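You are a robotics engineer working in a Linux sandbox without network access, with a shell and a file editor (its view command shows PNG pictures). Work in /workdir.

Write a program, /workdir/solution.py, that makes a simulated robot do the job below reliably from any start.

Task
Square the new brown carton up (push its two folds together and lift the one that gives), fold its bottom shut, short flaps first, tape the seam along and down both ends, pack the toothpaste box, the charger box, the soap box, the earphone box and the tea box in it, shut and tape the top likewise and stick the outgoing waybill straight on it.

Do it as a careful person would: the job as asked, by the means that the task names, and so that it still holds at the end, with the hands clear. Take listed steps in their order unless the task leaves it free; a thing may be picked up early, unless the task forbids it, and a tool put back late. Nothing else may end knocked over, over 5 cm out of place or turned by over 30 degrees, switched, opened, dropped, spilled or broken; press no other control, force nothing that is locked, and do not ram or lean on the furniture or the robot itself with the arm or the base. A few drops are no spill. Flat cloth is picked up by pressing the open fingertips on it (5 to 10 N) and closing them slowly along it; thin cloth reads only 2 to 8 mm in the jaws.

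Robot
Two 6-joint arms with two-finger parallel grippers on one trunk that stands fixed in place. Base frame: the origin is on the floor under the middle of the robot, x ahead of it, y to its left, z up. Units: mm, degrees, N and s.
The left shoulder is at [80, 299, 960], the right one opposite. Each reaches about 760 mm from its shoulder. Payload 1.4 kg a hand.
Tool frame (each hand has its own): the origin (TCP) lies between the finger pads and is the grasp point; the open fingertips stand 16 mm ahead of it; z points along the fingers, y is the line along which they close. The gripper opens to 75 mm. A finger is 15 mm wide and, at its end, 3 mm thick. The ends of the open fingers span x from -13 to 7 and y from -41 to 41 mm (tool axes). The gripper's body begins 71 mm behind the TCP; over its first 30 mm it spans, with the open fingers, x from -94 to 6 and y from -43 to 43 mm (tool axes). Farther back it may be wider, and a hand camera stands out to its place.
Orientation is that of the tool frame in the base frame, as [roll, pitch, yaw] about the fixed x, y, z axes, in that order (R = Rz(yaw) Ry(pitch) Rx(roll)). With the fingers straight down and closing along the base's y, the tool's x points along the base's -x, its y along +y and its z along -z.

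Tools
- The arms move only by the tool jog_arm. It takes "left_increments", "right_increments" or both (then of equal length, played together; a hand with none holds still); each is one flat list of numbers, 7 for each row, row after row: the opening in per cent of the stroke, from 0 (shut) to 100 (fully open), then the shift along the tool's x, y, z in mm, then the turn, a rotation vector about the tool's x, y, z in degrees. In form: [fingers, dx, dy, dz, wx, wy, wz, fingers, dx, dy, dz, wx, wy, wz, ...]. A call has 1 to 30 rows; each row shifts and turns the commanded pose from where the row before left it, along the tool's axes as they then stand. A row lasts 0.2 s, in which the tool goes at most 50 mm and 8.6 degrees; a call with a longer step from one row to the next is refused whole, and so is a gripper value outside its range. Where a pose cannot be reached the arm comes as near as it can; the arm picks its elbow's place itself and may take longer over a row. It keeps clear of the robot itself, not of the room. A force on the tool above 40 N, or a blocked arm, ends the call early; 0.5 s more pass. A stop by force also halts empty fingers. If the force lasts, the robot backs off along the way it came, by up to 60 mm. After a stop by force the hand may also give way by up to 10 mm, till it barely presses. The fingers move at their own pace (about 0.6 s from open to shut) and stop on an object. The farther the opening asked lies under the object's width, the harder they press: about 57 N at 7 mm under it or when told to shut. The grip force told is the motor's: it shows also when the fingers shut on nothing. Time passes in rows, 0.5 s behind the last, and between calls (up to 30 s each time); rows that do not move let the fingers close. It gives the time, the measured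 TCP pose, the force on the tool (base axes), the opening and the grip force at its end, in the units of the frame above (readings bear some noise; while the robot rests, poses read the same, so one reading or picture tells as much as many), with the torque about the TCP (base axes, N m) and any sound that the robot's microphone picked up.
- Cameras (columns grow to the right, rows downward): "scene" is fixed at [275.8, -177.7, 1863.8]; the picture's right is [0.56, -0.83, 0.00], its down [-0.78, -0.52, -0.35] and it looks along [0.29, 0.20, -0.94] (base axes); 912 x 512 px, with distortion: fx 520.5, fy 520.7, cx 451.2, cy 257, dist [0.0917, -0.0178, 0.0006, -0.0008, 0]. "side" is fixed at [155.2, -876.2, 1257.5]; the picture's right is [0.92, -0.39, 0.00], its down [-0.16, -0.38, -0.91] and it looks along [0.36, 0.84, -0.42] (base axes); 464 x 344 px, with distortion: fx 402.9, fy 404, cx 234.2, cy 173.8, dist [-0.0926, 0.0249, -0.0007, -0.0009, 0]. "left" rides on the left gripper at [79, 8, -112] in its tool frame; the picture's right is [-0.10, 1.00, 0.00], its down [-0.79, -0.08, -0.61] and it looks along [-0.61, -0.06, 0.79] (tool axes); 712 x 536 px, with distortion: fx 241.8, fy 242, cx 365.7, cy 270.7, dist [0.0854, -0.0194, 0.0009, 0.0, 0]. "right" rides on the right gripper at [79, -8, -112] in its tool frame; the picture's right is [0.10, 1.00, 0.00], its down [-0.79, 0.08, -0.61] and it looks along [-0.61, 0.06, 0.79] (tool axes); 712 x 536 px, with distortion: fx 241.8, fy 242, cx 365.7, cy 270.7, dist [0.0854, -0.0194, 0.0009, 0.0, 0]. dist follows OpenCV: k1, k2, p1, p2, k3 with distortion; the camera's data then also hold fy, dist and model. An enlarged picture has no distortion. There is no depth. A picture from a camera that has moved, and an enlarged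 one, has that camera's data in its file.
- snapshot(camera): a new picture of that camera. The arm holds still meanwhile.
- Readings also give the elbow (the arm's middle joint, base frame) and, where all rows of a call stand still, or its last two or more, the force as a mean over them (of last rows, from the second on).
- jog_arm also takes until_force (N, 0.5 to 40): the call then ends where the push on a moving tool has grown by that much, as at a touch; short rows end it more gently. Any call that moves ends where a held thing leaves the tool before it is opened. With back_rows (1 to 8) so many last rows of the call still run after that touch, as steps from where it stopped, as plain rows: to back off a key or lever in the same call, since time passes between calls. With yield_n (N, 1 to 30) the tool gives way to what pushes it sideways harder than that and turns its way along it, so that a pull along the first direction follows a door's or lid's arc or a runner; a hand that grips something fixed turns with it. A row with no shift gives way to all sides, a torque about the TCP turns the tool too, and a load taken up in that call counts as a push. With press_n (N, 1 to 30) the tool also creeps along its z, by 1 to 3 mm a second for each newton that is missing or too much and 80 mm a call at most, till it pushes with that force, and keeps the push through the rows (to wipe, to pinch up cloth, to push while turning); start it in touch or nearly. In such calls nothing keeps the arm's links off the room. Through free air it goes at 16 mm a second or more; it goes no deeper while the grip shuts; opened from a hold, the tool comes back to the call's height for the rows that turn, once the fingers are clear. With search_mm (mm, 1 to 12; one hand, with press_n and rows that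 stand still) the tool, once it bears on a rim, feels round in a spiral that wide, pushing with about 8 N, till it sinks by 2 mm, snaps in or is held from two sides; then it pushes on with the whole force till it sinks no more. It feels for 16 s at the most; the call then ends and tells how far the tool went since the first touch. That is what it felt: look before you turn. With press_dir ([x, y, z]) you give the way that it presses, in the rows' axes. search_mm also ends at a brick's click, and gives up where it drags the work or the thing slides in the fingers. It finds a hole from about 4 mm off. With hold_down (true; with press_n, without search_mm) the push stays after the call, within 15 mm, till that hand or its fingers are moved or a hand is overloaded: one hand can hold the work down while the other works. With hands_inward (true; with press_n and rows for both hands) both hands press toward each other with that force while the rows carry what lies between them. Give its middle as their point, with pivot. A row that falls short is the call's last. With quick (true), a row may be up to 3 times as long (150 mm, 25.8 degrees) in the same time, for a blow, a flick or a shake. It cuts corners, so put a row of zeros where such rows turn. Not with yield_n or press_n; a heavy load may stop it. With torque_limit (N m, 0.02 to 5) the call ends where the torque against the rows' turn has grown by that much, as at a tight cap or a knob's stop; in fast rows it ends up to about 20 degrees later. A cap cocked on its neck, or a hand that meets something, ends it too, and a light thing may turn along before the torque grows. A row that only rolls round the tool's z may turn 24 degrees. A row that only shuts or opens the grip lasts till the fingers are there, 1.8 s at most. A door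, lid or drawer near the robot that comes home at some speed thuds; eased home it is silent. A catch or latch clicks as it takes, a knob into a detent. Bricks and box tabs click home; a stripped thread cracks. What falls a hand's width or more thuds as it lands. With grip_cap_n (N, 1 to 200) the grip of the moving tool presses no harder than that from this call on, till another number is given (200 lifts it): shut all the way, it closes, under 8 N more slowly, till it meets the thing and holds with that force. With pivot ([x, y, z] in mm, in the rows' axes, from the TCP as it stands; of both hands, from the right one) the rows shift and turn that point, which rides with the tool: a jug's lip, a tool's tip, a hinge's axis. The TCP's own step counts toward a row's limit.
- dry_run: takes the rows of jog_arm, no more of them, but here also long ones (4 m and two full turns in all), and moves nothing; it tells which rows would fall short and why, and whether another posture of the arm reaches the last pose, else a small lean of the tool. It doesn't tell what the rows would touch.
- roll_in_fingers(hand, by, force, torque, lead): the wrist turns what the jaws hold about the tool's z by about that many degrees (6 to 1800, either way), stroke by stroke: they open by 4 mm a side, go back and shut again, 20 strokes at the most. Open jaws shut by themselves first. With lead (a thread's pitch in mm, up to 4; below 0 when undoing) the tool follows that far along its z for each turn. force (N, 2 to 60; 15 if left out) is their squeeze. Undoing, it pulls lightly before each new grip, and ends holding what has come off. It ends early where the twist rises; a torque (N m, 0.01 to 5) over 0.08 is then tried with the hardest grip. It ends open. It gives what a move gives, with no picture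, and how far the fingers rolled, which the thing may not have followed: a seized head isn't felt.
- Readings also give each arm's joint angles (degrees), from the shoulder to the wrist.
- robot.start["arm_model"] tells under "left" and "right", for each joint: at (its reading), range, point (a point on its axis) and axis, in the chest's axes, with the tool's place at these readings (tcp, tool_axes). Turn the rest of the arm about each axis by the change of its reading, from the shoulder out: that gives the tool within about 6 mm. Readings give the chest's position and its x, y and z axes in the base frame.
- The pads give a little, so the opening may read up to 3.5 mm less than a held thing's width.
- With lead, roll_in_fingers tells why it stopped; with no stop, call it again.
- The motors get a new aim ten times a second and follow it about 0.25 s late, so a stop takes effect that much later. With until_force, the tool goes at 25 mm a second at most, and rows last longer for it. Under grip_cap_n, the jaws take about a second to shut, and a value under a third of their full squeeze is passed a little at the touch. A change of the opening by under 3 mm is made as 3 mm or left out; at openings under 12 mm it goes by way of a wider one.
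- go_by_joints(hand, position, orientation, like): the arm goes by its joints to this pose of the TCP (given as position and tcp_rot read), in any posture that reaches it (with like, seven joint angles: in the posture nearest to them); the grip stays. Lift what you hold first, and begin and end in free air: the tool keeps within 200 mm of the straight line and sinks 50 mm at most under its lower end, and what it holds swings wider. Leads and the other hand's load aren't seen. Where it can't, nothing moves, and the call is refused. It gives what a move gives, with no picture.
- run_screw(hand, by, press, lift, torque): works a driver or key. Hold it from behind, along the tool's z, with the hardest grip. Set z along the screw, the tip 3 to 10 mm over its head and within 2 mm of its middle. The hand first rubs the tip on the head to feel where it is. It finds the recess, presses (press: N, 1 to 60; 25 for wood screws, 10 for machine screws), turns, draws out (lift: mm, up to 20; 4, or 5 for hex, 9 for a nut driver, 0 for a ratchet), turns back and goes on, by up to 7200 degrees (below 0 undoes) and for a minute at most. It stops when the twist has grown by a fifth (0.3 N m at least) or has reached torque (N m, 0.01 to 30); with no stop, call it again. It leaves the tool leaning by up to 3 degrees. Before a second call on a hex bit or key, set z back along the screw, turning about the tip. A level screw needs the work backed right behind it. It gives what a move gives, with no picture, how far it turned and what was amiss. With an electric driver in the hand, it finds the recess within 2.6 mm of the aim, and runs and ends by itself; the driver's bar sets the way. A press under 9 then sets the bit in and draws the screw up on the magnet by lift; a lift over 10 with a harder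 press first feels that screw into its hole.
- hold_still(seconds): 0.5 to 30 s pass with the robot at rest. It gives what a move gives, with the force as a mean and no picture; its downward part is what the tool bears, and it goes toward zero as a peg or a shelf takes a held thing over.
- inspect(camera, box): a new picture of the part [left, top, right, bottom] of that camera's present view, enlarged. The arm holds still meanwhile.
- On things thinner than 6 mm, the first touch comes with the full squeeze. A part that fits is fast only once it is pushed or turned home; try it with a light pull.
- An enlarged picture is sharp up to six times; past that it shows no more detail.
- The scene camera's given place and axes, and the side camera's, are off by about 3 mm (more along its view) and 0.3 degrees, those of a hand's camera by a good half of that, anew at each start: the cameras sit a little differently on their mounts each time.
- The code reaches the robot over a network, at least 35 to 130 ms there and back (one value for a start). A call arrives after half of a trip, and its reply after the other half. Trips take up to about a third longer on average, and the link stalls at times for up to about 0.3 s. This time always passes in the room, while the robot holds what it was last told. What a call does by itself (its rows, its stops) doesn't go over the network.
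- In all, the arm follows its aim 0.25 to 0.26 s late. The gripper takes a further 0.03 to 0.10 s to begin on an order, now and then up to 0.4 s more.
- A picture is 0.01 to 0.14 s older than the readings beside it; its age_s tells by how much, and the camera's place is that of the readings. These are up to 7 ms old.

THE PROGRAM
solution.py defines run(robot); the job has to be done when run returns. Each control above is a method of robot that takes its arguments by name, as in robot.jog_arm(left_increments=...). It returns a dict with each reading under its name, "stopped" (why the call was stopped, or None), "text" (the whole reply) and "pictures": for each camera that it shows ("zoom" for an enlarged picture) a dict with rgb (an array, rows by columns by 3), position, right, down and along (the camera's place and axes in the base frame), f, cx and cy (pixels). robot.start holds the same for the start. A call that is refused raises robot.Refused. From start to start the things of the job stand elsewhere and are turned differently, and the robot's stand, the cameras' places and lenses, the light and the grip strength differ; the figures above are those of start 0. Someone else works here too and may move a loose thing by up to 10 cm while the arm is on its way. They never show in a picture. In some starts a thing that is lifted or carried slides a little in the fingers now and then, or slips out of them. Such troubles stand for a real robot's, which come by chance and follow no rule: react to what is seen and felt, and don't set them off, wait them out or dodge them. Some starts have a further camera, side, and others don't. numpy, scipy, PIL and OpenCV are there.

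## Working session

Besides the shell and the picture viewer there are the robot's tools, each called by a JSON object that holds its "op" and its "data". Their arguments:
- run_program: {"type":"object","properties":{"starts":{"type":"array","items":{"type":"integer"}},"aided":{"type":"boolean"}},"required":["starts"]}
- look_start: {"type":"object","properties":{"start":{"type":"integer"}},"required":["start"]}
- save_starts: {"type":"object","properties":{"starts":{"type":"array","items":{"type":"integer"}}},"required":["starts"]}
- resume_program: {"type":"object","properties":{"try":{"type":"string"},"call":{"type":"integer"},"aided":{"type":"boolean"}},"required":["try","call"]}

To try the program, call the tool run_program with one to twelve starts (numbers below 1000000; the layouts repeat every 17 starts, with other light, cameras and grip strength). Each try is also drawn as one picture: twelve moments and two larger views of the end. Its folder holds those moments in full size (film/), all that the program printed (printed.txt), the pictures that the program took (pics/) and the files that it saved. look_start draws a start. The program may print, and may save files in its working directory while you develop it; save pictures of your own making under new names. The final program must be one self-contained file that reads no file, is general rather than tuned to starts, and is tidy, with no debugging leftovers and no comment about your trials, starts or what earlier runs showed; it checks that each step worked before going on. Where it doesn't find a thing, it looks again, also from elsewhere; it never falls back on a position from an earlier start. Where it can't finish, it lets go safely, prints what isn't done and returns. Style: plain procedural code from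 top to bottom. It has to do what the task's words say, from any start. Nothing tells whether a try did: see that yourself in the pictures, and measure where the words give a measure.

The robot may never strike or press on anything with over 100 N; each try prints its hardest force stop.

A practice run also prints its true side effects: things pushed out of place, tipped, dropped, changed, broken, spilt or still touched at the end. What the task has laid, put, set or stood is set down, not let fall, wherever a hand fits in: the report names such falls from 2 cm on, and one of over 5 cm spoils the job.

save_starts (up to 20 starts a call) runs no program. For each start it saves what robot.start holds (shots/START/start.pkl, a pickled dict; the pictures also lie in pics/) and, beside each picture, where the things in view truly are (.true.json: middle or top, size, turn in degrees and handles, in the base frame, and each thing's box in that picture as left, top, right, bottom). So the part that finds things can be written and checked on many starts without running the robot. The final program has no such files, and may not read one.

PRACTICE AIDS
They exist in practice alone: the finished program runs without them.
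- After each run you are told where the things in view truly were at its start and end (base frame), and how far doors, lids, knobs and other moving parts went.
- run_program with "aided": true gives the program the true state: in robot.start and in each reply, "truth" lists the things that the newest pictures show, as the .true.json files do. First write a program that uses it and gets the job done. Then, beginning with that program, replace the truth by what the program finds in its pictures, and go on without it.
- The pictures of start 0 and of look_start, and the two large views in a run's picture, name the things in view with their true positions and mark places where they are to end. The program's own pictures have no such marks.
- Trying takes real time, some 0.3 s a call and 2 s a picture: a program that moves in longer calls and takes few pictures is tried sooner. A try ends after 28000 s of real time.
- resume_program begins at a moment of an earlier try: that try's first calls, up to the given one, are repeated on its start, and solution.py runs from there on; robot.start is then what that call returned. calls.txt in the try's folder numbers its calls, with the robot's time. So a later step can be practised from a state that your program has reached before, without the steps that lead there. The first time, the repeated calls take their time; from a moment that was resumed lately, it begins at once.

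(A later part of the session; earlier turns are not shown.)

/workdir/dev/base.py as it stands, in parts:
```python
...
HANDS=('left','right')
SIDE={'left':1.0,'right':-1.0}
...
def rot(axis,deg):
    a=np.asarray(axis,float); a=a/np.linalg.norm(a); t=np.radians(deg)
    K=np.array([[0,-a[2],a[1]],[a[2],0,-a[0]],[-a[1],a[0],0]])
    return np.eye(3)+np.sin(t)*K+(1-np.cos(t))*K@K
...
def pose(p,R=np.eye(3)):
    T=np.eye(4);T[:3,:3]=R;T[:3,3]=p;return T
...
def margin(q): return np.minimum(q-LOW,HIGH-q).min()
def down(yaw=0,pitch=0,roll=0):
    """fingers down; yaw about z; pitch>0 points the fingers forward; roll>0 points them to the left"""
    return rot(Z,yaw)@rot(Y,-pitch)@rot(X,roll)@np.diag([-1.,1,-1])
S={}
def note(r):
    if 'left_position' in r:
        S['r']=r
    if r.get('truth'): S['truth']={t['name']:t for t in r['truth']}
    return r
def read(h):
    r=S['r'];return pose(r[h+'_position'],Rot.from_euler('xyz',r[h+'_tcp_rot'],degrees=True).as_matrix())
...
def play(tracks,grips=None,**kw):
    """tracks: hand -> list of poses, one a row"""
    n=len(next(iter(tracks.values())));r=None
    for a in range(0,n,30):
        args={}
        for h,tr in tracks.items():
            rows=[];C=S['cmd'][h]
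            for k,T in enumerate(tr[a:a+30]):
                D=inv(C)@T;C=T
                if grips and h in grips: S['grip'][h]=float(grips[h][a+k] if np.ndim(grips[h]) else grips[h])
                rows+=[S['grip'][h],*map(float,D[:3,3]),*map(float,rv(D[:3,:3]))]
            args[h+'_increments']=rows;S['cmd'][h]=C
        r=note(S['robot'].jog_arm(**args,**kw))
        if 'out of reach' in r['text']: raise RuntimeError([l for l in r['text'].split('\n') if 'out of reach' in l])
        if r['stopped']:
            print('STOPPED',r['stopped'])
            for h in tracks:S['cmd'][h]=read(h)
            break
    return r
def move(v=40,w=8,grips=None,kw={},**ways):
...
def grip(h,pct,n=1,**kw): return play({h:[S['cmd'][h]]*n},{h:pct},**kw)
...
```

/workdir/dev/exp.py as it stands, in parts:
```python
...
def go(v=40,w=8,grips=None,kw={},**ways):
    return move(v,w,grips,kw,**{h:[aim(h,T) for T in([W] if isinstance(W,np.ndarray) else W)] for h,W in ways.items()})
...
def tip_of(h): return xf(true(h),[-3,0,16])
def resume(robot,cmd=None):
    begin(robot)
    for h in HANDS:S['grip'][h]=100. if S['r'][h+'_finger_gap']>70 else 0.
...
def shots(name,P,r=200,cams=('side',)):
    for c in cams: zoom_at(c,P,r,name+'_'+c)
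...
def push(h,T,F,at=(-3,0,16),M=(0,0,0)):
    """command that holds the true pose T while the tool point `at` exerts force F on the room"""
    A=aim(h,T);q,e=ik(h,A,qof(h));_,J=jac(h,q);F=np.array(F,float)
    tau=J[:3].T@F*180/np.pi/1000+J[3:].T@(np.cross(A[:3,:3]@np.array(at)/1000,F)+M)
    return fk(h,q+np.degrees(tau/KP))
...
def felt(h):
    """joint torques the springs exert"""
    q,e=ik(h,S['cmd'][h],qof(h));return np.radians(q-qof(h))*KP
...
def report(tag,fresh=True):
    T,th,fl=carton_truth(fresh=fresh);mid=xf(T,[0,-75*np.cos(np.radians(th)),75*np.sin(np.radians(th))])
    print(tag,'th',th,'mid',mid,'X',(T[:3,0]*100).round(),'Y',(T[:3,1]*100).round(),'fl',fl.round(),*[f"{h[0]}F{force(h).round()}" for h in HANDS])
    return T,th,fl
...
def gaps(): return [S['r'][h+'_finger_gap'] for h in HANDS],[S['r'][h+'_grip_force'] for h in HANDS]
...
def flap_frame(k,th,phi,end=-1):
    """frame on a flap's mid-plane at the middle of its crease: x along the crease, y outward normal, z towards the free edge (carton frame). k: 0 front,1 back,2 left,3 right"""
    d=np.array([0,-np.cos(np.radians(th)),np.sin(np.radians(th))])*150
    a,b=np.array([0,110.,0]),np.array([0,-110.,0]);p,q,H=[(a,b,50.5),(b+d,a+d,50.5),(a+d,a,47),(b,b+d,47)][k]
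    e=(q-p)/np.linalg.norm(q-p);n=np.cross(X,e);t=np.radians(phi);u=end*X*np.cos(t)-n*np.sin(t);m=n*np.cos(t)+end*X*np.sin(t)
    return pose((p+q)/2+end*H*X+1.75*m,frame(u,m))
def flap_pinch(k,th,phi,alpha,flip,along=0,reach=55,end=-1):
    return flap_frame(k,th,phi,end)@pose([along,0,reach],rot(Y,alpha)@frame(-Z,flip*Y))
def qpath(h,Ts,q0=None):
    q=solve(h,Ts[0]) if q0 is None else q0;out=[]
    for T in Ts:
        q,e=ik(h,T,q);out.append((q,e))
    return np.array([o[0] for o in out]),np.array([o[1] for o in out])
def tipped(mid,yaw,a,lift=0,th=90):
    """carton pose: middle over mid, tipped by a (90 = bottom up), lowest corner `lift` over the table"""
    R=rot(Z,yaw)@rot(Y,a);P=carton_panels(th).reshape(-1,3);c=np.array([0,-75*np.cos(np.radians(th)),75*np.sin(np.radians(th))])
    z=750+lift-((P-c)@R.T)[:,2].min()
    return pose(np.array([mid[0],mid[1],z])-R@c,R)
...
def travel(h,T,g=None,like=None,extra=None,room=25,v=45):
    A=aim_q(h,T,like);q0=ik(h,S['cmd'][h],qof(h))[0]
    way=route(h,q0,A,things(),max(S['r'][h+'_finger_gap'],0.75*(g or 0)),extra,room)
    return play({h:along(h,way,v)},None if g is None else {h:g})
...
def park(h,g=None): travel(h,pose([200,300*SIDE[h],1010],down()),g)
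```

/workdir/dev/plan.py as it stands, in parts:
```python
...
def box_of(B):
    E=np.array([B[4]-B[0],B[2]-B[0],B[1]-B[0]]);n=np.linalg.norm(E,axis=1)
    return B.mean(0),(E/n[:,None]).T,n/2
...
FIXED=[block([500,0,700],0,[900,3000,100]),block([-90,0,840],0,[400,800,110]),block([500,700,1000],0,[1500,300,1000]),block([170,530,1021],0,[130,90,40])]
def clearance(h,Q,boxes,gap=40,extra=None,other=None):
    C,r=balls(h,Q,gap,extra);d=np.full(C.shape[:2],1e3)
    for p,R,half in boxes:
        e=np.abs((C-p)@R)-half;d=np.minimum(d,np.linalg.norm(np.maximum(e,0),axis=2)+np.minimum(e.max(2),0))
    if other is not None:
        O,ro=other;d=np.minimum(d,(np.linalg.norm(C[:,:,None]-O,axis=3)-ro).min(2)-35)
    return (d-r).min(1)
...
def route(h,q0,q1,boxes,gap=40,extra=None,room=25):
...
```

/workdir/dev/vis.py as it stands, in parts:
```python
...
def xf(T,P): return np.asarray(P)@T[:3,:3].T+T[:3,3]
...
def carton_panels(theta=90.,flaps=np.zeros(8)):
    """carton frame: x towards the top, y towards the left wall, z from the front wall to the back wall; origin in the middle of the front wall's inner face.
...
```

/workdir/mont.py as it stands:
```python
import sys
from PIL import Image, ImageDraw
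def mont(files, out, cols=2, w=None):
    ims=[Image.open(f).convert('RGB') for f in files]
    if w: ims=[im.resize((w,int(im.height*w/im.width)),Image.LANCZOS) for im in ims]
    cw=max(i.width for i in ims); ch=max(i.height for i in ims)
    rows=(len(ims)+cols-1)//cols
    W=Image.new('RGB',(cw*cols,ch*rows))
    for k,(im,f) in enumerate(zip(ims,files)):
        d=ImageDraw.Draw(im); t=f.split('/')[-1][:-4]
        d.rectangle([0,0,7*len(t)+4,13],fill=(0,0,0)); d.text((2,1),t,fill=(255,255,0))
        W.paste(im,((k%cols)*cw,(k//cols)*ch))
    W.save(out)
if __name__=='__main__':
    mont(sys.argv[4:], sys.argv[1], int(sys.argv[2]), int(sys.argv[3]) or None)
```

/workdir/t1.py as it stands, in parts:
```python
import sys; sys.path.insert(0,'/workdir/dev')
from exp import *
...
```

```bash
cd /workdir
tail -2 runs/027_start16/calls.txt
cat >> dev/exp.py <<'EOF'
def best(h,options,boxes=(),gap=40,other=None,show=True):
    """options: list of (label, [poses]); picks by joint margin and clearance"""
    res=[]
    for lab,Ts in options:
        Q,E=qpath(h,Ts,ik(h,Ts[0],[0,20,90,40,90,0])[0])
        if E.max()>1:continue
        res.append((min(min(margin(q) for q in Q),clearance(h,Q,list(boxes)+FIXED,gap,None,other).min()),lab,Ts,Q))
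    res.sort(key=lambda r:-r[0])
    if show:print(h,[(round(r[0]),r[1]) for r in res[:4]])
    return res[0][1:]
EOF
cat > solution.py <<'EOF'
import sys; sys.path.insert(0,'/workdir/dev')
from exp import *
def midof(T,th): return xf(T,[0,-75*np.cos(np.radians(th)),75*np.sin(np.radians(th))])
def run(robot):
    resume(robot)
    T,th,fl=report('free');m=midof(T,th)[:2];yaw=np.degrees(np.arctan2(T[1,1],T[0,1]))-90
    C=lambda t,lift:tipped(m*(1-t)+np.array([400,0])*t,yaw*(1-t),90,lift,th)
    way=[C(0,0),C(0,35),C(.5,35),C(1,35),C(1,0)]
    lab,Ts,Q=best('left',[((a,f),[c@flap_pinch(0,th,0,a,f) for c in way]) for a in(-30,-15,0,15,30) for f in(1,-1)])
    travel('left',Ts[0]@pose([0,0,-55]),50,Q[0]);go(v=15,left=Ts[0]);grip('left',0,4)
    go(v=15,w=5,left=Ts[1:-1]);go(v=6,left=Ts[-1]);grip('left',50,3);go(v=20,left=Ts[-1]@pose([0,0,-55]))
    T,th,fl=report('turned');m=midof(T,th)[:2]
    K={'left':2,'right':3};G={}
    for h in HANDS:
        G[h],Ts,Q=best(h,[((a,f),[T@flap_pinch(K[h],th,-5,a,f)]) for a in(-25,25) for f in(1,-1)])
        travel(h,Ts[0]@pose([0,0,-55]),40,Q[0])
    at=lambda t:{h:tipped(m,0,90,0,t)@flap_pinch(K[h],t,-5,*G[h]) for h in HANDS}
    go(v=15,**at(th));play({h:[S['cmd'][h]]*4 for h in HANDS},{h:0 for h in HANDS});print(gaps())
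    for t in(90,100):
        go(v=10,w=4,**at(t));report('shear%d'%t)
    go(v=10,w=4,**at(90));play({h:[S['cmd'][h]]*4 for h in HANDS},{h:50 for h in HANDS});report('open')
    move(v=20,**{h:S['cmd'][h]@pose([0,0,-50]) for h in HANDS});report('free')
    shots('a',[400,0,870],260,('side',))
EOF
```

```text
116 136.0 s snapshot
117 136.0 s snapshot
```

{"op": "resume_program", "data": {"try": "027_start16", "call": 117, "aided": true}}

```text
start 16: the program crashed; ended at 136 s after 2 calls; force stops 0; side effects: none; picture: runs/028_start16/film.png
truly, at the start (base frame, mm): new brown carton middle [500.0, 110.0, 752.0], turned -90.0 degrees; toothpaste box middle [378.0, 442.0, 767.0], turned -103.0 degrees; new brown carton inside top [455.0, 110.0, 828.0], turned -90.0 degrees; charger box middle [420.0, 312.0, 767.0], turned 28.0 degrees; soap box middle [568.0, 400.0, 765.0], turned 120.0 degrees; earphone box middle [683.0, 219.0, 764.0], turned 124.0 degrees; tea box middle [666.0, 398.0, 770.0], turned -55.0 degrees; outgoing waybill middle [490.0, -405.0, 825.0], turned -90.0 degrees; new brown carton back bottom flap middle [411.0, -40.0, 761.0], turned to 0.0 degrees (shut 90.0, open 0.0); new brown carton left bottom flap middle [415.0, 145.0, 758.0], turned to 0.0 degrees (shut 90.0, open 0.0); new brown carton right bottom flap middle [415.0, -75.0, 754.0], turned to -0.0 degrees (shut 90.0, open 0.0); new brown carton front bottom flap middle [411.0, 110.0, 752.0], turned to 0.0 degrees (shut 90.0, open 0.0); new brown carton left wall middle [500.0, 145.0, 758.0], turned to 2.0 degrees (shut 90.0, open 0.0); new brown carton back wall middle [500.0, -40.0, 761.0], turned to 178.0 degrees (shut 90.0, open 0.0); new brown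 carton right wall middle [500.0, -75.0, 754.0], turned to 2.0 degrees (shut 90.0, open 0.0); door lever middle [189.0, 572.0, 1021.0], turned to -0.0 degrees (shut 0.0, open 40.0)
truly, at the end (base frame, mm): new brown carton middle [432.0, 8.0, 876.0], turned -169.0 degrees; toothpaste box middle [378.0, 442.0, 767.0], turned -103.0 degrees; new brown carton inside top [447.0, -67.0, 921.0], turned -169.0 degrees; charger box middle [420.0, 312.0, 767.0], turned 28.0 degrees; soap box middle [568.0, 400.0, 765.0], turned 120.0 degrees; earphone box middle [683.0, 219.0, 764.0], turned 124.0 degrees; tea box middle [666.0, 398.0, 770.0], turned -55.0 degrees; outgoing waybill middle [490.0, -405.0, 825.0], turned -90.0 degrees; new brown carton right bottom flap middle [317.0, -89.0, 961.0], turned to 1.5 degrees (shut 90.0, open 0.0); new brown carton right wall middle [316.0, -90.0, 876.0], turned to 73.2 degrees (shut 90.0, open 0.0); new brown carton back bottom flap middle [419.0, -145.0, 965.0], turned to 0.1 degrees (shut 90.0, open 0.0); new brown carton right top flap middle [316.0, -89.0, 792.0], turned to -0.0 degrees (shut 90.0, open 0.0); new brown carton front bottom flap middle [432.0, 8.0, 965.0], turned to 0.2 degrees (shut 90.0, open 0.0); new brown carton back wall middle [419.0, -145.0, 876.0], turned to 106.8 degrees (shut 90.0, open 0.0); new brown carton back top flap middle [418.0, -145.0, 788.0], turned to 0.2 degrees (shut 90.0, open 0.0); new brown carton front top flap middle [432.0, 7.0, 788.0], turned to 1.2 degrees (shut 90.0, open 0.0)
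truly, parts that move: new brown carton back bottom flap turns from 90 (shut) to 0 (open) degrees: 0 at the start, 0 to 0.1 on the way, 0.1 at the end; new brown carton left bottom flap turns from 90 (shut) to 0 (open) degrees: 0 at the start, 0 to 0.2 on the way, 0.2 at the end; new brown carton right bottom flap turns from 90 (shut) to 0 (open) degrees: -0 at the start, -0 to 4.1 on the way, 1.5 at the end; new brown carton front bottom flap turns from 90 (shut) to 0 (open) degrees: 0 at the start, 0 to 0.2 on the way, 0.2 at the end; new brown carton left wall turns from 90 (shut) to 0 (open) degrees: 2 at the start, 2 to 77 on the way, 77 at the end; new brown carton back wall turns from 90 (shut) to 0 (open) degrees: 178 at the start, 103 to 178 on the way, 106.8 at the end; new brown carton right wall turns from 90 (shut) to 0 (open) degrees: 2 at the start, 2 to 77 on the way, 73.2 at the end; door lever turns from 0 (shut) to 40 (open) degrees: -0 at the start, -0 to -0 on the way, -0 at the end
free th 73.2 mid [425.4 -68.3 876.3] X [  -0.   -0. -100.] Y [98. 20. -0.] fl [ 0.  0. nan  2.  1.  0. nan -0.] lF[ 3. -4.  2.] rF[1. 1. 2.]
left []
Traceback (most recent call last):
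  File "solution.py", line 9, in run
    lab,Ts,Q=best('left',[((a,f),[c@flap_pinch(0,th,0,a,f) for c in way]) for a in(-30,-15,0,15,30) for f in(1,-1)])
             ~~~~^^^^^^^^^^^^^^^^^^^^^^^^^^^^^^^^^^^^^^^^^^^^^^^^^^^^^^^^^^^^^^^^^^^^^^^^^^^^^^^^^^^^^^^^^^^^^^^^^^^
  File "/workdir/dev/exp.py", line 137, in best
    return res[0][1:]
           ~~~^^^
IndexError: list index out of range
```

```bash
cd /workdir; cat > t1.py <<'EOF'
import sys; sys.path.insert(0,'/workdir/dev')
from exp import *
for z in (960,980,1000,1020,1050,1100,1150):
    print(z,end=': ')
    for r in range(250,651,50):
        ok=[p for p in range(-40,131,5) if (lambda s:s[1]<1 and margin(s[0])>3)(ik('right',pose([60+r,-300,z],down(0,p)),[0,20,90,40,90,0]))]
        print(f'r{r} {ok[0]}..{ok[-1]}' if ok else f'r{r} -',end='  ')
    print()
m=np.array([425,-68]);yaw=-79;th=73
C=lambda t,lift:tipped(m*(1-t)+np.array([400,0])*t,yaw*(1-t),90,lift,th)
way=[C(0,0),C(0,35),C(.5,35),C(1,35),C(1,0)]
best('right',[((a,f,s),[c@flap_pinch(0,th,0,a,f,s) for c in way]) for a in(-30,30) for f in(1,-1) for s in(-50,0,50)])
K={'left':2,'right':3}
for h in HANDS:best(h,[((a,f),[tipped([400,0],0,90,0,t)@flap_pinch(K[h],t,-5,a,f) for t in(73,100)]) for a in(-25,25) for f in(1,-1)])
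EOF
python3 t1.py
```

```text
960: r250 -15..75  r300 -10..80  r350 -5..90  r400 5..90  r450 10..95  r500 20..95  r550 30..100  r600 40..105  r650 50..110  
980: r250 -10..80  r300 -5..80  r350 0..90  r400 5..95  r450 15..95  r500 20..100  r550 30..100  r600 40..105  r650 50..110  
1000: r250 -5..85  r300 0..85  r350 5..95  r400 10..95  r450 15..100  r500 25..100  r550 35..105  r600 45..110  r650 55..115  
1020: r250 0..90  r300 5..90  r350 10..100  r400 15..100  r450 20..100  r500 25..105  r550 35..105  r600 45..110  r650 55..115  
1050: r250 10..95  r300 10..100  r350 15..105  r400 20..105  r450 25..105  r500 30..105  r550 40..110  r600 50..115  r650 60..120  
1100: r250 20..110  r300 20..110  r350 25..115  r400 25..110  r450 30..110  r500 40..115  r550 50..115  r600 55..120  r650 65..125  
1150: r250 35..120  r300 30..125  r350 35..120  r400 35..120  r450 40..120  r500 50..120  r550 55..120  r600 65..125  r650 75..130  
right [(25, (-30, 1, -50)), (22, (-30, 1, 0))]
left [(35, (-25, 1))]
right [(33, (25, -1))]
```

```bash
cd /workdir
python3 - <<'EOF'
s=open('/workdir/solution.py').read()
s=s.replace("lab,Ts,Q=best('left',[((a,f),[c@flap_pinch(0,th,0,a,f) for c in way]) for a in(-30,-15,0,15,30) for f in(1,-1)])","park('left');lab,Ts,Q=best('right',[(0,[c@flap_pinch(0,th,0,-30,1,-40) for c in way])])")
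s=s.replace("travel('left',Ts[0]@pose([0,0,-55]),50,Q[0]);go(v=15,left=Ts[0]);grip('left',0,4)","travel('right',Ts[0]@pose([0,0,-55]),50,Q[0]);go(v=15,right=Ts[0]);grip('right',0,4)")
s=s.replace("go(v=15,w=5,left=Ts[1:-1]);go(v=6,left=Ts[-1]);grip('left',50,3);go(v=20,left=Ts[-1]@pose([0,0,-55]))","go(v=15,w=5,right=Ts[1:-1]);go(v=6,right=Ts[-1]);grip('right',50,3);go(v=20,right=Ts[-1]@pose([0,0,-55]))")
s=s.replace("    for h in HANDS:\n        G[h]","    for h in HANDS[::-1]:\n        G[h]")
open('/workdir/solution.py','w').write(s)
EOF
```

```text
(no output)
```

{"op": "resume_program", "data": {"try": "027_start16", "call": 117, "aided": true}}

```text
start 16: the program ran to its end; ended at 172 s after 30 calls; force stops 0; side effects: none; picture: runs/029_start16/film.png
truly, at the start (base frame, mm): new brown carton middle [500.0, 110.0, 752.0], turned -90.0 degrees; toothpaste box middle [378.0, 442.0, 767.0], turned -103.0 degrees; new brown carton inside top [455.0, 110.0, 828.0], turned -90.0 degrees; charger box middle [420.0, 312.0, 767.0], turned 28.0 degrees; soap box middle [568.0, 400.0, 765.0], turned 120.0 degrees; earphone box middle [683.0, 219.0, 764.0], turned 124.0 degrees; tea box middle [666.0, 398.0, 770.0], turned -55.0 degrees; outgoing waybill middle [490.0, -405.0, 825.0], turned -90.0 degrees; new brown carton back bottom flap middle [411.0, -40.0, 761.0], turned to 0.0 degrees (shut 90.0, open 0.0); new brown carton left bottom flap middle [415.0, 145.0, 758.0], turned to 0.0 degrees (shut 90.0, open 0.0); new brown carton right bottom flap middle [415.0, -75.0, 754.0], turned to -0.0 degrees (shut 90.0, open 0.0); new brown carton front bottom flap middle [411.0, 110.0, 752.0], turned to 0.0 degrees (shut 90.0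, open 0.0); new brown carton left wall middle [500.0, 145.0, 758.0], turned to 2.0 degrees (shut 90.0, open 0.0); new brown carton back wall middle [500.0, -40.0, 761.0], turned to 178.0 degrees (shut 90.0, open 0.0); new brown carton right wall middle [500.0, -75.0, 754.0], turned to 2.0 degrees (shut 90.0, open 0.0); door lever middle [189.0, 572.0, 1021.0], turned to -0.0 degrees (shut 0.0, open 40.0)
truly, at the end (base frame, mm): new brown carton middle [320.0, 12.0, 872.0], turned -89.0 degrees; toothpaste box middle [378.0, 442.0, 767.0], turned -103.0 degrees; new brown carton inside top [395.0, 13.0, 919.0], turned -89.0 degrees; charger box middle [420.0, 312.0, 767.0], turned 28.0 degrees; soap box middle [568.0, 400.0, 765.0], turned 120.0 degrees; earphone box middle [683.0, 219.0, 764.0], turned 124.0 degrees; tea box middle [666.0, 398.0, 770.0], turned -55.0 degrees; outgoing waybill middle [490.0, -405.0, 825.0], turned -90.0 degrees; new brown carton right bottom flap middle [396.0, -101.0, 959.0], turned to -1.0 degrees (shut 90.0, open 0.0); new brown carton left bottom flap middle [392.0, 124.0, 959.0], turned to -1.2 degrees (shut 90.0, open 0.0); new brown carton front bottom flap middle [318.0, 12.0, 961.0], turned to 1.3 degrees (shut 90.0, open 0.0); new brown carton right wall middle [398.0, -101.0, 874.0], turned to 88.5 degrees (shut 90.0, open 0.0); new brown carton left wall middle [395.0, 123.0, 874.0], turned to 88.5 degrees (shut 90.0, open 0.0); new brown carton back bottom flap middle [471.0, 11.0, 965.0], turned to 0.1 degrees (shut 90.0, open 0.0); new brown carton back wall middle [473.0, 11.0, 876.0], turned to 91.5 degrees (shut 90.0, open 0.0); new brown carton right top flap middle [400.0, -99.0, 790.0], turned to 1.5 degrees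 (shut 90.0, open 0.0)
truly, parts that move: new brown carton back bottom flap turns from 90 (shut) to 0 (open) degrees: 0 at the start, 0 to 0.1 on the way, 0.1 at the end; new brown carton left bottom flap turns from 90 (shut) to 0 (open) degrees: 0 at the start, -4.1 to 0.2 on the way, -1.2 at the end; new brown carton right bottom flap turns from 90 (shut) to 0 (open) degrees: -0 at the start, -6.8 to 1.5 on the way, -1 at the end; new brown carton front bottom flap turns from 90 (shut) to 0 (open) degrees: 0 at the start, -1.9 to 2.2 on the way, 1.3 at the end; new brown carton left wall turns from 90 (shut) to 0 (open) degrees: 2 at the start, 2 to 97.9 on the way, 88.5 at the end; new brown carton back wall turns from 90 (shut) to 0 (open) degrees: 178 at the start, 82.1 to 178 on the way, 91.5 at the end; new brown carton right wall turns from 90 (shut) to 0 (open) degrees: 2 at the start, 2 to 97.9 on the way, 88.5 at the end; door lever turns from 0 (shut) to 40 (open) degrees: -0 at the start, -0 to -0 on the way, -0 at the end
free th 73.2 mid [425.4 -68.3 876.3] X [  -0.   -0. -100.] Y [98. 20. -0.] fl [ 0.  0. nan  2.  1.  0. nan -0.] lF[ 3. -4.  2.] rF[1. 1. 2.]
right [(25, 0)]
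turned th 70.8 mid [393.3   7.  874.3] X [   3.   -0. -100.] Y [  0. 100.  -0.] fl [ 1.  0.  0.  1. -1. nan nan nan] lF[ 1. -1.  1.] rF[-2.  0. -4.]
right [(35, (25, -1)), (0, (25, 1))]
left [(41, (-25, 1))]
([2.6, 2.6], [54.2, 54.2])
shear90 th 88.6 mid [397.   12.3 874.4] X [   3.   -0. -100.] Y [ -0. 100.  -0.] fl [ 1.  0. -4. -6. nan nan nan  7.] lF[1. 1. 5.] rF[-1.  1.  2.]
shear100 th 97.9 mid [396.7  14.  874.5] X [   3.    0. -100.] Y [ -1. 100.  -0.] fl [ 1.  0. -3. -6. nan nan nan  9.] lF[1. 3. 5.] rF[2. 2. 5.]
open th 88.5 mid [396.3  11.4 874.3] X [   3.   -0. -100.] Y [ -2. 100.  -0.] fl [ 1.  0. -1. -1. nan nan nan  2.] lF[ 1. -1.  2.] rF[-0.  0. -0.]
free th 88.5 mid [396.3  11.4 874.3] X [   3.   -0. -100.] Y [ -2. 100.  -0.] fl [ 1.  0. -1. -1. nan nan nan  2.] lF[-0.  1. -2.] rF[-0. -1. -3.]
```

```bash
cd /workdir; tail -1 runs/029_start16/calls.txt
python3 - <<'EOF'
s=open('/workdir/dev/base.py').read()
s=s.replace("""        if 'out of reach' in r['text']: raise RuntimeError([l for l in r['text'].split('\\n') if 'out of reach' in l])
""","""        if 'out of reach' in r['text']:
            print([l[l.find('('):] for l in r['text'].split('\\n') if 'out of reach' in l])
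            for h in tracks:S['cmd'][h]=read(h)
            break
""")
open('/workdir/dev/base.py','w').write(s)
EOF
cat >> dev/exp.py <<'EOF'
def lean(az,tilt,spin=0):
    """fingers tilted from straight down towards azimuth az; spin about the fingers"""
    return down(az,tilt)@rot(Z,spin)
def midof(T,th): return xf(T,[0,-75*np.cos(np.radians(th)),75*np.sin(np.radians(th))])
def panel_boxes(T,th,fl,skip=()): return [box_of(xf(T,B)) for k,B in enumerate(carton_panels(th,np.nan_to_num(fl))) if k not in skip]
def on_face(F,R,r,s=0,press=0):
    """closed fingertips of orientation R resting on the outer face of the flap frame F"""
    n=F[:3,1];C=np.array([[x,y,16] for x in(-10.5,4.5) for y in(-3,3)])@R.T
    return pose(xf(F,[s,1.75-press,r])-R@[-3,0,16]-n*((C-R@[-3,0,16])@n).min(),R)
EOF
cat > t1.py <<'EOF'
import sys; sys.path.insert(0,'/workdir/dev')
from exp import *
T=tipped([396,11],0,90);K={'left':2,'right':3}
for h in HANDS:
    s=SIDE[h]
    opts=[((az,t,sp),[on_face(T@flap_frame(K[h],90,p),lean(-s*az,t,s*sp),62) for p in(-10,45,90,125)]) for az in(45,70,90) for t in(20,30,40) for sp in(-90,-45,0,45,90)]
    best(h,opts,panel_boxes(T,90,np.zeros(8),(6,7)),0)
EOF
python3 t1.py
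```

```text
147 171.5 s inspect
left [(20, (70, 20, 0)), (17, (90, 30, 0)), (17, (90, 40, 0)), (14, (70, 30, 0))]
right [(21, (70, 20, 0)), (19, (90, 30, 0)), (17, (90, 40, 0)), (14, (70, 30, 0))]
```

```bash
cd /workdir; cat > solution.py <<'EOF'
import sys; sys.path.insert(0,'/workdir/dev')
from exp import *
def run(robot):
    resume(robot);S['grip']={h:50 for h in HANDS}
    T,th,fl=report('free');K={'left':2,'right':3}
    at=lambda p,press=0:{h:on_face(T@flap_frame(K[h],th,p),lean(-SIDE[h]*80,35),62,0,press) for h in HANDS}
    for h in HANDS:travel(h,at(-20)[h],0,[20,20,90,40,90,0])
    def show(tag,p):
        report(tag);print('   ',*[f"{inv(T@flap_frame(K[h],th,p))[:3,:3]@(tip_of(h)-xf(at(p)[h],[-3,0,16]))} {felt(h)}" for h in HANDS])
    last=-20
    for p in(15,45,20,-10,90,60,30,110,130,150,120,90,60):
        way=[at(a) for a in np.linspace(last,p,4)[1:]];last=p
        go(v=10,**{h:[w[h] for w in way] for h in HANDS});show('p%d'%p,p)
        if p==130:shots('a',[400,0,900],220,('side','scene'))
    note(robot.hold_still(seconds=20));report('later')
    shots('b',[400,0,900],220,('side','scene'))
EOF
```

```text
(no output)
```

{"op": "resume_program", "data": {"try": "029_start16", "call": 147, "aided": true}}

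```text
start 16: the program ran to its end; ended at 223 s after 52 calls; force stops 0; side effects: none; picture: runs/030_start16/film.png
truly, at the start (base frame, mm): new brown carton middle [500.0, 110.0, 752.0], turned -90.0 degrees; toothpaste box middle [378.0, 442.0, 767.0], turned -103.0 degrees; new brown carton inside top [455.0, 110.0, 828.0], turned -90.0 degrees; charger box middle [420.0, 312.0, 767.0], turned 28.0 degrees; soap box middle [568.0, 400.0, 765.0], turned 120.0 degrees; earphone box middle [683.0, 219.0, 764.0], turned 124.0 degrees; tea box middle [666.0, 398.0, 770.0], turned -55.0 degrees; outgoing waybill middle [490.0, -405.0, 825.0], turned -90.0 degrees; new brown carton back bottom flap middle [411.0, -40.0, 761.0], turned to 0.0 degrees (shut 90.0, open 0.0); new brown carton left bottom flap middle [415.0, 145.0, 758.0], turned to 0.0 degrees (shut 90.0, open 0.0); new brown carton right bottom flap middle [415.0, -75.0, 754.0], turned to -0.0 degrees (shut 90.0, open 0.0); new brown carton front bottom flap middle [411.0, 110.0, 752.0], turned to 0.0 degrees (shut 90.0, open 0.0); new brown carton left wall middle [500.0, 145.0, 758.0], turned to 2.0 degrees (shut 90.0, open 0.0); new brown carton back wall middle [500.0, -40.0, 761.0], turned to 178.0 degrees (shut 90.0, open 0.0); new brown carton right wall middle [500.0, -75.0, 754.0], turned to 2.0 degrees (shut 90.0, open 0.0); door lever middle [189.0, 572.0, 1021.0], turned to -0.0 degrees (shut 0.0, open 40.0)
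truly, at the end (base frame, mm): new brown carton middle [318.0, 12.0, 872.0], turned -89.0 degrees; toothpaste box middle [378.0, 442.0, 767.0], turned -103.0 degrees; new brown carton inside top [394.0, 13.0, 919.0], turned -89.0 degrees; charger box middle [420.0, 312.0, 767.0], turned 28.0 degrees; soap box middle [568.0, 400.0, 765.0], turned 120.0 degrees; earphone box middle [683.0, 219.0, 764.0], turned 124.0 degrees; tea box middle [666.0, 398.0, 770.0], turned -55.0 degrees; outgoing waybill middle [490.0, -405.0, 825.0], turned -90.0 degrees; new brown carton right bottom flap middle [396.0, -70.0, 939.0], turned to 61.6 degrees (shut 90.0, open 0.0); new brown carton left bottom flap middle [391.0, 87.0, 940.0], turned to 60.2 degrees (shut 90.0, open 0.0); new brown carton front bottom flap middle [315.0, 11.0, 961.0], turned to -1.4 degrees (shut 90.0, open 0.0); new brown carton back bottom flap middle [470.0, 6.0, 965.0], turned to -1.2 degrees (shut 90.0, open 0.0); new brown carton right wall middle [397.0, -103.0, 874.0], turned to 87.0 degrees (shut 90.0, open 0.0); new brown carton left wall middle [394.0, 121.0, 874.0], turned to 87.0 degrees (shut 90.0, open 0.0); new brown carton back wall middle [472.0, 6.0, 876.0], turned to 93.0 degrees (shut 90.0, open 0.0); new brown carton right top flap middle [399.0, -103.0, 790.0], turned to 0.0 degrees (shut 90.0, open 0.0)
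truly, parts that move: new brown carton back bottom flap turns from 90 (shut) to 0 (open) degrees: 0 at the start, -1.2 to 0.1 on the way, -1.2 at the end; new brown carton left bottom flap turns from 90 (shut) to 0 (open) degrees: 0 at the start, -4.1 to 116.3 on the way, 60.2 at the end; new brown carton right bottom flap turns from 90 (shut) to 0 (open) degrees: -0 at the start, -6 to 117.6 on the way, 61.6 at the end; new brown carton front bottom flap turns from 90 (shut) to 0 (open) degrees: 0 at the start, -2.1 to 1.7 on the way, -1.4 at the end; new brown carton left wall turns from 90 (shut) to 0 (open) degrees: 2 at the start, 2 to 98 on the way, 87 at the end; new brown carton back wall turns from 90 (shut) to 0 (open) degrees: 178 at the start, 82 to 178 on the way, 93 at the end; new brown carton right wall turns from 90 (shut) to 0 (open) degrees: 2 at the start, 2 to 98 on the way, 87 at the end; door lever turns from 0 (shut) to 40 (open) degrees: -0 at the start, -0 to -0 on the way, -0 at the end
5.6] [-0.6 -0.7  2.6 -0.1 -0.  -0.1] [-3.3 -2.3  5.8] [-0.6 -0.1  2.1 -0.1 -0.2 -0.2]
p90 th 87.6 mid [397.5   9.  873.9] X [   3.   -0. -100.] Y [ -2. 100.  -0.] fl [ 1.  0. 67. 63. nan nan nan -1.] lF[-0.  3.  6.] rF[-1. -3.  4.]
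    [-3.7 19.7 -1.5] [-0.   2.9  2.1 -0.5  0.  -0.1] [-4.7 23.9 -6.1] [ 0.5  4.   1.8 -0.3 -0.3 -0. ]
p60 th 87.6 mid [397.3   9.  874.1] X [   2.   -0. -100.] Y [ -2. 100.  -0.] fl [ 1.  0. 55. 52. nan nan nan -1.] lF[ 2. -0.  0.] rF[-3. -2. -2.]
    [-2.7  2.9  2.8] [-0.6  0.7  0.4 -0.1 -0.1 -0.2] [-5.4  8.   0.6] [-0.   1.6  0.   0.1 -0.4 -0.1]
p30 th 87.5 mid [396.8   8.9 874.1] X [   3.   -0. -100.] Y [ -2. 100.  -0.] fl [ 1.  0. 32. 30. nan nan nan -1.] lF[-3. -0. -3.] rF[-2.  1. -4.]
    [-1.2 -3.   0.9] [-0.7 -0.4  0.4 -0.  -0.  -0.1] [-0.5 -1.7 -0.8] [-0.9 -0.2  0.2  0.  -0.2 -0.2]
p110 th 87.3 mid [399.1   9.6 873.9] X [   3.   -0. -100.] Y [ -1. 100.  -0.] fl [-2. -1. 82. 81. nan nan nan -0.] lF[-0. -0.  5.] rF[-0. -1.  5.]
    [ 1.6 25.7 -0.9] [-0.3  3.3  2.1 -0.1  0.3 -0.1] [-4.6 27.5 -6.7] [-0.1  4.3  1.9 -0.2  0.  -0.1]
p130 th 87.4 mid [399.1   9.9 873.8] X [   3.   -0. -100.] Y [ -2. 100.  -0.] fl [ -2.  -1.  97. 100.  nan  nan  nan  -0.] lF[ 0. -2.  5.] rF[-0.  1.  5.]
    [ 2.5 29.6 -5.9] [-1.1  3.2  2.4 -0.   0.3 -0.2] [ -8.   27.6 -11.3] [-0.7  4.1  1.9  0.1  0.  -0.2]
p150 th 87.4 mid [399.2   9.9 873.9] X [   3.   -0. -100.] Y [ -2. 100.  -0.] fl [ -1.  -1. 116. 118.  nan  nan  nan  -0.] lF[ 3. -2.  4.] rF[0. 2. 4.]
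    [  5.4  26.1 -14.1] [-1.3  3.4  1.9  0.1  0.3 -0.2] [-10.7  27.8 -18.6] [-1.2  3.8  2.1  0.2  0.1 -0.2]
p120 th 87.4 mid [398.7   9.7 873.9] X [   2.   -0. -100.] Y [ -1. 100.  -0.] fl [ -1.  -1.  98. 103.  nan  nan  nan  -0.] lF[-4.  2. -0.] rF[-3. -1.  1.]
    [ 2.4 19.  -1.7] [-0.1  2.5  0.6  0.1  0.3 -0. ] [-5.4 17.3 -4.9] [ 0.1  3.1 -0.2  0.2  0.1  0. ]
p90 th 87.3 mid [397.    9.5 873.8] X [   3.   -0. -100.] Y [ -2. 100.  -0.] fl [-1. -1. 82. 82. nan nan nan -0.] lF[-3.  2. -2.] rF[-2. -2. -2.]
    [-0.1  5.2  4.7] [-0.   0.9 -0.1  0.1  0.2 -0. ] [-4.2  8.6  2.4] [ 0.   1.4  0.   0.2  0.  -0. ]
p60 th 87.0 mid [395.2   8.7 874. ] X [   3.    0. -100.] Y [ -1. 100.   0.] fl [-1. -1. 60. 62. nan nan nan  0.] lF[-0. -1. -1.] rF[ 0. -0. -2.]
    [-3.7 -1.8  5.5] [-0.9 -0.3  0.6 -0.   0.1 -0.2] [ 2.5 -1.3  1.6] [-0.7  0.3 -0.5  0.1 -0.1 -0.2]
later th 87.0 mid [395.2   8.7 874. ] X [   3.    0. -100.] Y [ -1. 100.   0.] fl [-1. -1. 60. 62. nan nan nan  0.] lF[ 0. -1. -2.] rF[ 0.  1. -2.]
```

```bash
cd /workdir; head -12 runs/030_start16/printed.txt; python3 mont.py view/m.png 2 640 runs/030_start16/a_side.png runs/030_start16/a_scene.png; tail -3 runs/030_start16/calls.txt
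```

```text
free th 89.5 mid [396.7   9.1 874.3] X [   3.   -0. -100.] Y [ -2. 100.  -0.] fl [ 1.  0. -1. -1. nan nan nan -1.] lF[ 0.  2. -2.] rF[2. 1. 0.]
p15 th 88.2 mid [396.2   7.1 874.3] X [   3.   -0. -100.] Y [ -3. 100.  -0.] fl [ 1.  0.  6.  4. nan nan nan -1.] lF[-2.  2. -1.] rF[-3. -3. -2.]
    [-6.7  5.4  7.4] [ 0.2  2.3 -0.2 -0.3  0.1  0. ] [ 4.5 10.9  6.1] [ 1.   2.3  0.2 -0.4 -0.1  0. ]
p45 th 88.2 mid [396.2   7.  874.1] X [   3.   -0. -100.] Y [ -3. 100.  -0.] fl [ 1.  0. 30. 23. nan nan nan -1.] lF[-1.  3.  3.] rF[-2. -5.  1.]
    [-7.5 15.1  5.1] [ 0.4  2.8  1.3 -0.6 -0.1 -0. ] [-1.2 22.8 -4.7] [ 1.7  3.   1.2 -0.5 -0.5  0.1]
p20 th 87.9 mid [397.    8.  874.3] X [   3.    0. -100.] Y [ -2. 100.  -0.] fl [ 1.  0. 21. 14. nan nan nan -1.] lF[-2.  1. -1.] rF[ 0. -0. -2.]
    [-4.2 -3.3  7. ] [-0.9  0.2  1.2 -0.2  0.1 -0.2] [ 0.3  5.1 -2.1] [-0.3  0.2  0.5 -0.2 -0.4 -0.2]
p-10 th 87.8 mid [396.9   8.2 874.2] X [   3.   -0. -100.] Y [ -2. 100.  -0.] fl [ 1.  0. 12.  8. nan nan nan -1.] lF[ 4. -1.  0.] rF[5. 1. 1.]
    [ 4.7 -4.8  5.6] [-0.6 -0.7  2.6 -0.1 -0.  -0.1] [-3.3 -2.3  5.8] [-0.6 -0.1  2.1 -0.1 -0.2 -0.2]
p90 th 87.6 mid [397.5   9.  873.9] X [   3.   -0. -100.] Y [ -2. 100.  -0.] fl [ 1.  0. 67. 63. nan nan nan -1.] lF[-0.  3.  6.] rF[-1. -3.  4.]
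    [-3.7 19.7 -1.5] [-0.   2.9  2.1 -0.5  0.  -0.1] [-4.7 23.9 -6.1] [ 0.5  4.   1.8 -0.3 -0.3 -0. ]
p60 th 87.6 mid [397.3   9.  874.1] X [   2.   -0. -100.] Y [ -2. 100.  -0.] fl [ 1.  0. 55. 52. nan nan nan -1.] lF[ 2. -0.  0.] rF[-3. -2. -2.]
197 222.7 s snapshot
198 222.7 s inspect
199 222.9 s inspect
```

View /workdir/view/m.png

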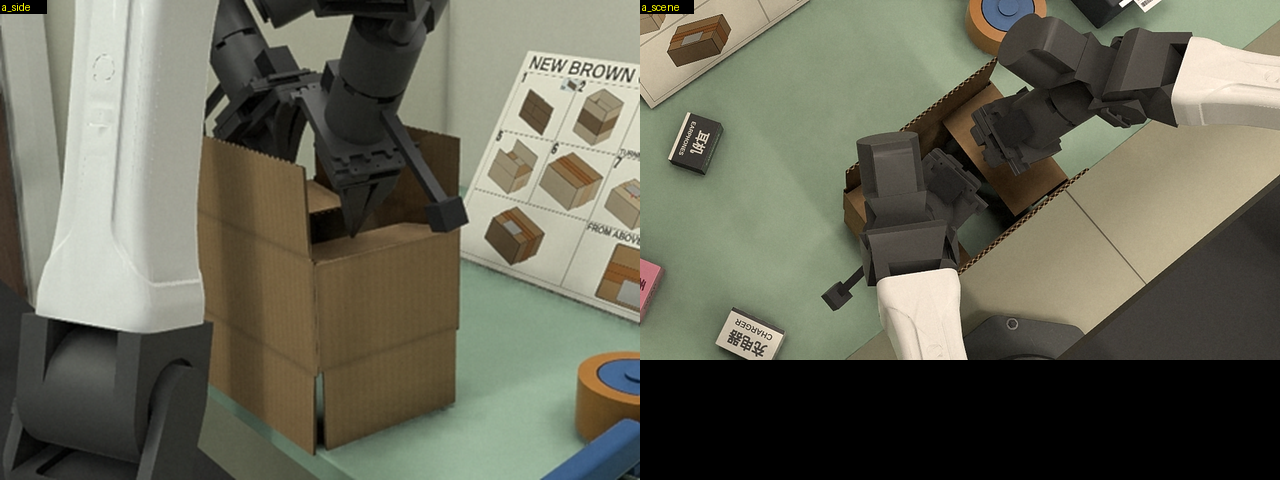

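```bash
cd /workdir
cat > solution.py <<'EOF'
import sys; sys.path.insert(0,'/workdir/dev')
from exp import *
def run(robot):
    resume(robot)
    T,th,fl=report('free');K={'left':2,'right':3}
    def at(p,F=0,r=58):
        o={}
        for h in HANDS:
            W=T@flap_frame(K[h],th,p);o[h]=push(h,on_face(W,lean(-SIDE[h]*80,35),r),-F*W[:3,1])
        return o
    def sweep(a,b,F):
        way=[at(p,F) for p in np.linspace(a,b,5)[1:]]
        move(v=12,**{h:[w[h] for w in way] for h in HANDS});report('p%d F%d'%(b,F))
    sweep(60,30,0)
    sweep(50,120,8);sweep(120,135,8);sweep(135,150,8);shots('a',[400,0,900],220,('side','scene'))
    sweep(130,40,0);note(robot.hold_still(seconds=5));report('later')
    sweep(70,135,8);note(robot.hold_still(seconds=20));report('held');sweep(130,40,0)
    note(robot.hold_still(seconds=20));report('later')
EOF
```

```text
(no output)
```

{"op": "resume_program", "data": {"try": "030_start16", "call": 197, "aided": true}}

```text
start 16: the program ran to its end; ended at 288 s after 35 calls; force stops 0; side effects: none; picture: runs/031_start16/film.png
truly, at the start (base frame, mm): new brown carton middle [500.0, 110.0, 752.0], turned -90.0 degrees; toothpaste box middle [378.0, 442.0, 767.0], turned -103.0 degrees; new brown carton inside top [455.0, 110.0, 828.0], turned -90.0 degrees; charger box middle [420.0, 312.0, 767.0], turned 28.0 degrees; soap box middle [568.0, 400.0, 765.0], turned 120.0 degrees; earphone box middle [683.0, 219.0, 764.0], turned 124.0 degrees; tea box middle [666.0, 398.0, 770.0], turned -55.0 degrees; outgoing waybill middle [490.0, -405.0, 825.0], turned -90.0 degrees; new brown carton back bottom flap middle [411.0, -40.0, 761.0], turned to 0.0 degrees (shut 90.0, open 0.0); new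 brown carton left bottom flap middle [415.0, 145.0, 758.0], turned to 0.0 degrees (shut 90.0, open 0.0); new brown carton right bottom flap middle [415.0, -75.0, 754.0], turned to -0.0 degrees (shut 90.0, open 0.0); new brown carton front bottom flap middle [411.0, 110.0, 752.0], turned to 0.0 degrees (shut 90.0, open 0.0); new brown carton left wall middle [500.0, 145.0, 758.0], turned to 2.0 degrees (shut 90.0, open 0.0); new brown carton back wall middle [500.0, -40.0, 761.0], turned to 178.0 degrees (shut 90.0, open 0.0); new brown carton right wall middle [500.0, -75.0, 754.0], turned to 2.0 degrees (shut 90.0, open 0.0); door lever middle [189.0, 572.0, 1021.0], turned to -0.0 degrees (shut 0.0, open 40.0)
truly, at the end (base frame, mm): new brown carton middle [321.0, 10.0, 872.0], turned -89.0 degrees; toothpaste box middle [378.0, 442.0, 767.0], turned -103.0 degrees; new brown carton inside top [397.0, 11.0, 919.0], turned -89.0 degrees; charger box middle [420.0, 312.0, 767.0], turned 28.0 degrees; soap box middle [568.0, 400.0, 765.0], turned 120.0 degrees; earphone box middle [683.0, 219.0, 764.0], turned 124.0 degrees; tea box middle [666.0, 398.0, 770.0], turned -55.0 degrees; outgoing waybill middle [490.0, -405.0, 825.0], turned -90.0 degrees; new brown carton right bottom flap middle [399.0, -66.0, 918.0], turned to 95.3 degrees (shut 90.0, open 0.0); new brown carton left bottom flap middle [395.0, 81.0, 918.0], turned to 94.9 degrees (shut 90.0, open 0.0); new brown carton right wall middle [399.0, -104.0, 874.0], turned to 87.4 degrees (shut 90.0, open 0.0); new brown carton left wall middle [397.0, 119.0, 874.0], turned to 87.4 degrees (shut 90.0, open 0.0); new brown carton front bottom flap middle [318.0, 10.0, 961.0], turned to -1.4 degrees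 (shut 90.0, open 0.0); new brown carton back bottom flap middle [473.0, 5.0, 965.0], turned to -1.4 degrees (shut 90.0, open 0.0); new brown carton back wall middle [475.0, 5.0, 876.0], turned to 92.6 degrees (shut 90.0, open 0.0); new brown carton right top flap middle [401.0, -104.0, 790.0], turned to 0.6 degrees (shut 90.0, open 0.0)
truly, parts that move: new brown carton back bottom flap turns from 90 (shut) to 0 (open) degrees: 0 at the start, -1.4 to 0.1 on the way, -1.4 at the end; new brown carton left bottom flap turns from 90 (shut) to 0 (open) degrees: 0 at the start, -1.1 to 147.9 on the way, 94.9 at the end; new brown carton right bottom flap turns from 90 (shut) to 0 (open) degrees: -0 at the start, -1.1 to 147.5 on the way, 95.3 at the end; new brown carton front bottom flap turns from 90 (shut) to 0 (open) degrees: 0 at the start, -1.5 to 1.4 on the way, -1.4 at the end; new brown carton left wall turns from 90 (shut) to 0 (open) degrees: 2 at the start, 2 to 89.5 on the way, 87.4 at the end; new brown carton back wall turns from 90 (shut) to 0 (open) degrees: 178 at the start, 90.5 to 178 on the way, 92.6 at the end; new brown carton right wall turns from 90 (shut) to 0 (open) degrees: 2 at the start, 2 to 89.5 on the way, 87.4 at the end; door lever turns from 0 (shut) to 40 (open) degrees: -0 at the start, -0 to -0 on the way, -0 at the end
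free th 87.0 mid [395.2   8.7 874. ] X [   3.    0. -100.] Y [ -1. 100.   0.] fl [-1. -1. 60. 62. nan nan nan  0.] lF[ 0.  0. -1.] rF[ 0.  1. -0.]
p30 F0 th 87.0 mid [395.2   8.7 874. ] X [   3.    0. -100.] Y [ -1. 100.   0.] fl [-1. -1. 60. 62. nan nan nan  0.] lF[-0.  0. -2.] rF[ 2.  2. -2.]
p120 F8 th 87.4 mid [395.2   8.9 873.8] X [   2.    0. -100.] Y [ -1. 100.   0.] fl [ -2.  nan 129. 134.  nan  nan  -0.   0.] lF[-0. -2.  4.] rF[1. 3. 4.]
p135 F8 th 87.5 mid [395.4   8.9 873.8] X [   2.    0. -100.] Y [ -1. 100.   0.] fl [ -2.  nan 148. 147.  nan  nan  -0.   0.] lF[ 1. -4.  6.] rF[0. 5. 7.]
p150 F8 th 87.5 mid [399.3   8.9 873.7] X [   2.   -0. -100.] Y [ -1. 100.  -0.] fl [ -2.  nan 146. 145.  nan  nan  -0.   0.] lF[ 1. -8.  7.] rF[2. 8. 9.]
p40 F0 th 87.4 mid [397.5   8.  873.9] X [   3.   -0. -100.] Y [ -1. 100.  -0.] fl [-2. -1. 84. 91. nan nan nan  0.] lF[-0. -0. -3.] rF[ 4.  3. -1.]
later th 87.4 mid [397.5   8.  873.9] X [   3.   -0. -100.] Y [ -1. 100.  -0.] fl [-2. -1. 84. 91. nan nan nan  0.] lF[-0. -1. -2.] rF[ 1.  1. -1.]
p135 F8 th 87.5 mid [397.9   8.1 873.8] X [   2.    0. -100.] Y [ -1. 100.   0.] fl [ -2.  nan 148. 148.  nan  nan   0.   1.] lF[-1. -6.  9.] rF[1. 6. 6.]
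held th 87.5 mid [397.9   8.  873.8] X [   2.    0. -100.] Y [ -1. 100.   0.] fl [ -1.  nan 148. 147.  nan  nan   0.   1.] lF[-0. -5.  7.] rF[1. 6. 7.]
p40 F0 th 87.4 mid [398.    7.5 873.9] X [   3.   -0. -100.] Y [ -1. 100.  -0.] fl [-1. -1. 95. 95. nan nan nan  1.] lF[ 1. -1. -2.] rF[ 2.  2. -3.]
later th 87.4 mid [398.    7.5 873.9] X [   3.   -0. -100.] Y [ -1. 100.  -0.] fl [-1. -1. 95. 95. nan nan nan  1.] lF[ 1. -1. -2.] rF[ 0.  1. -2.]
```

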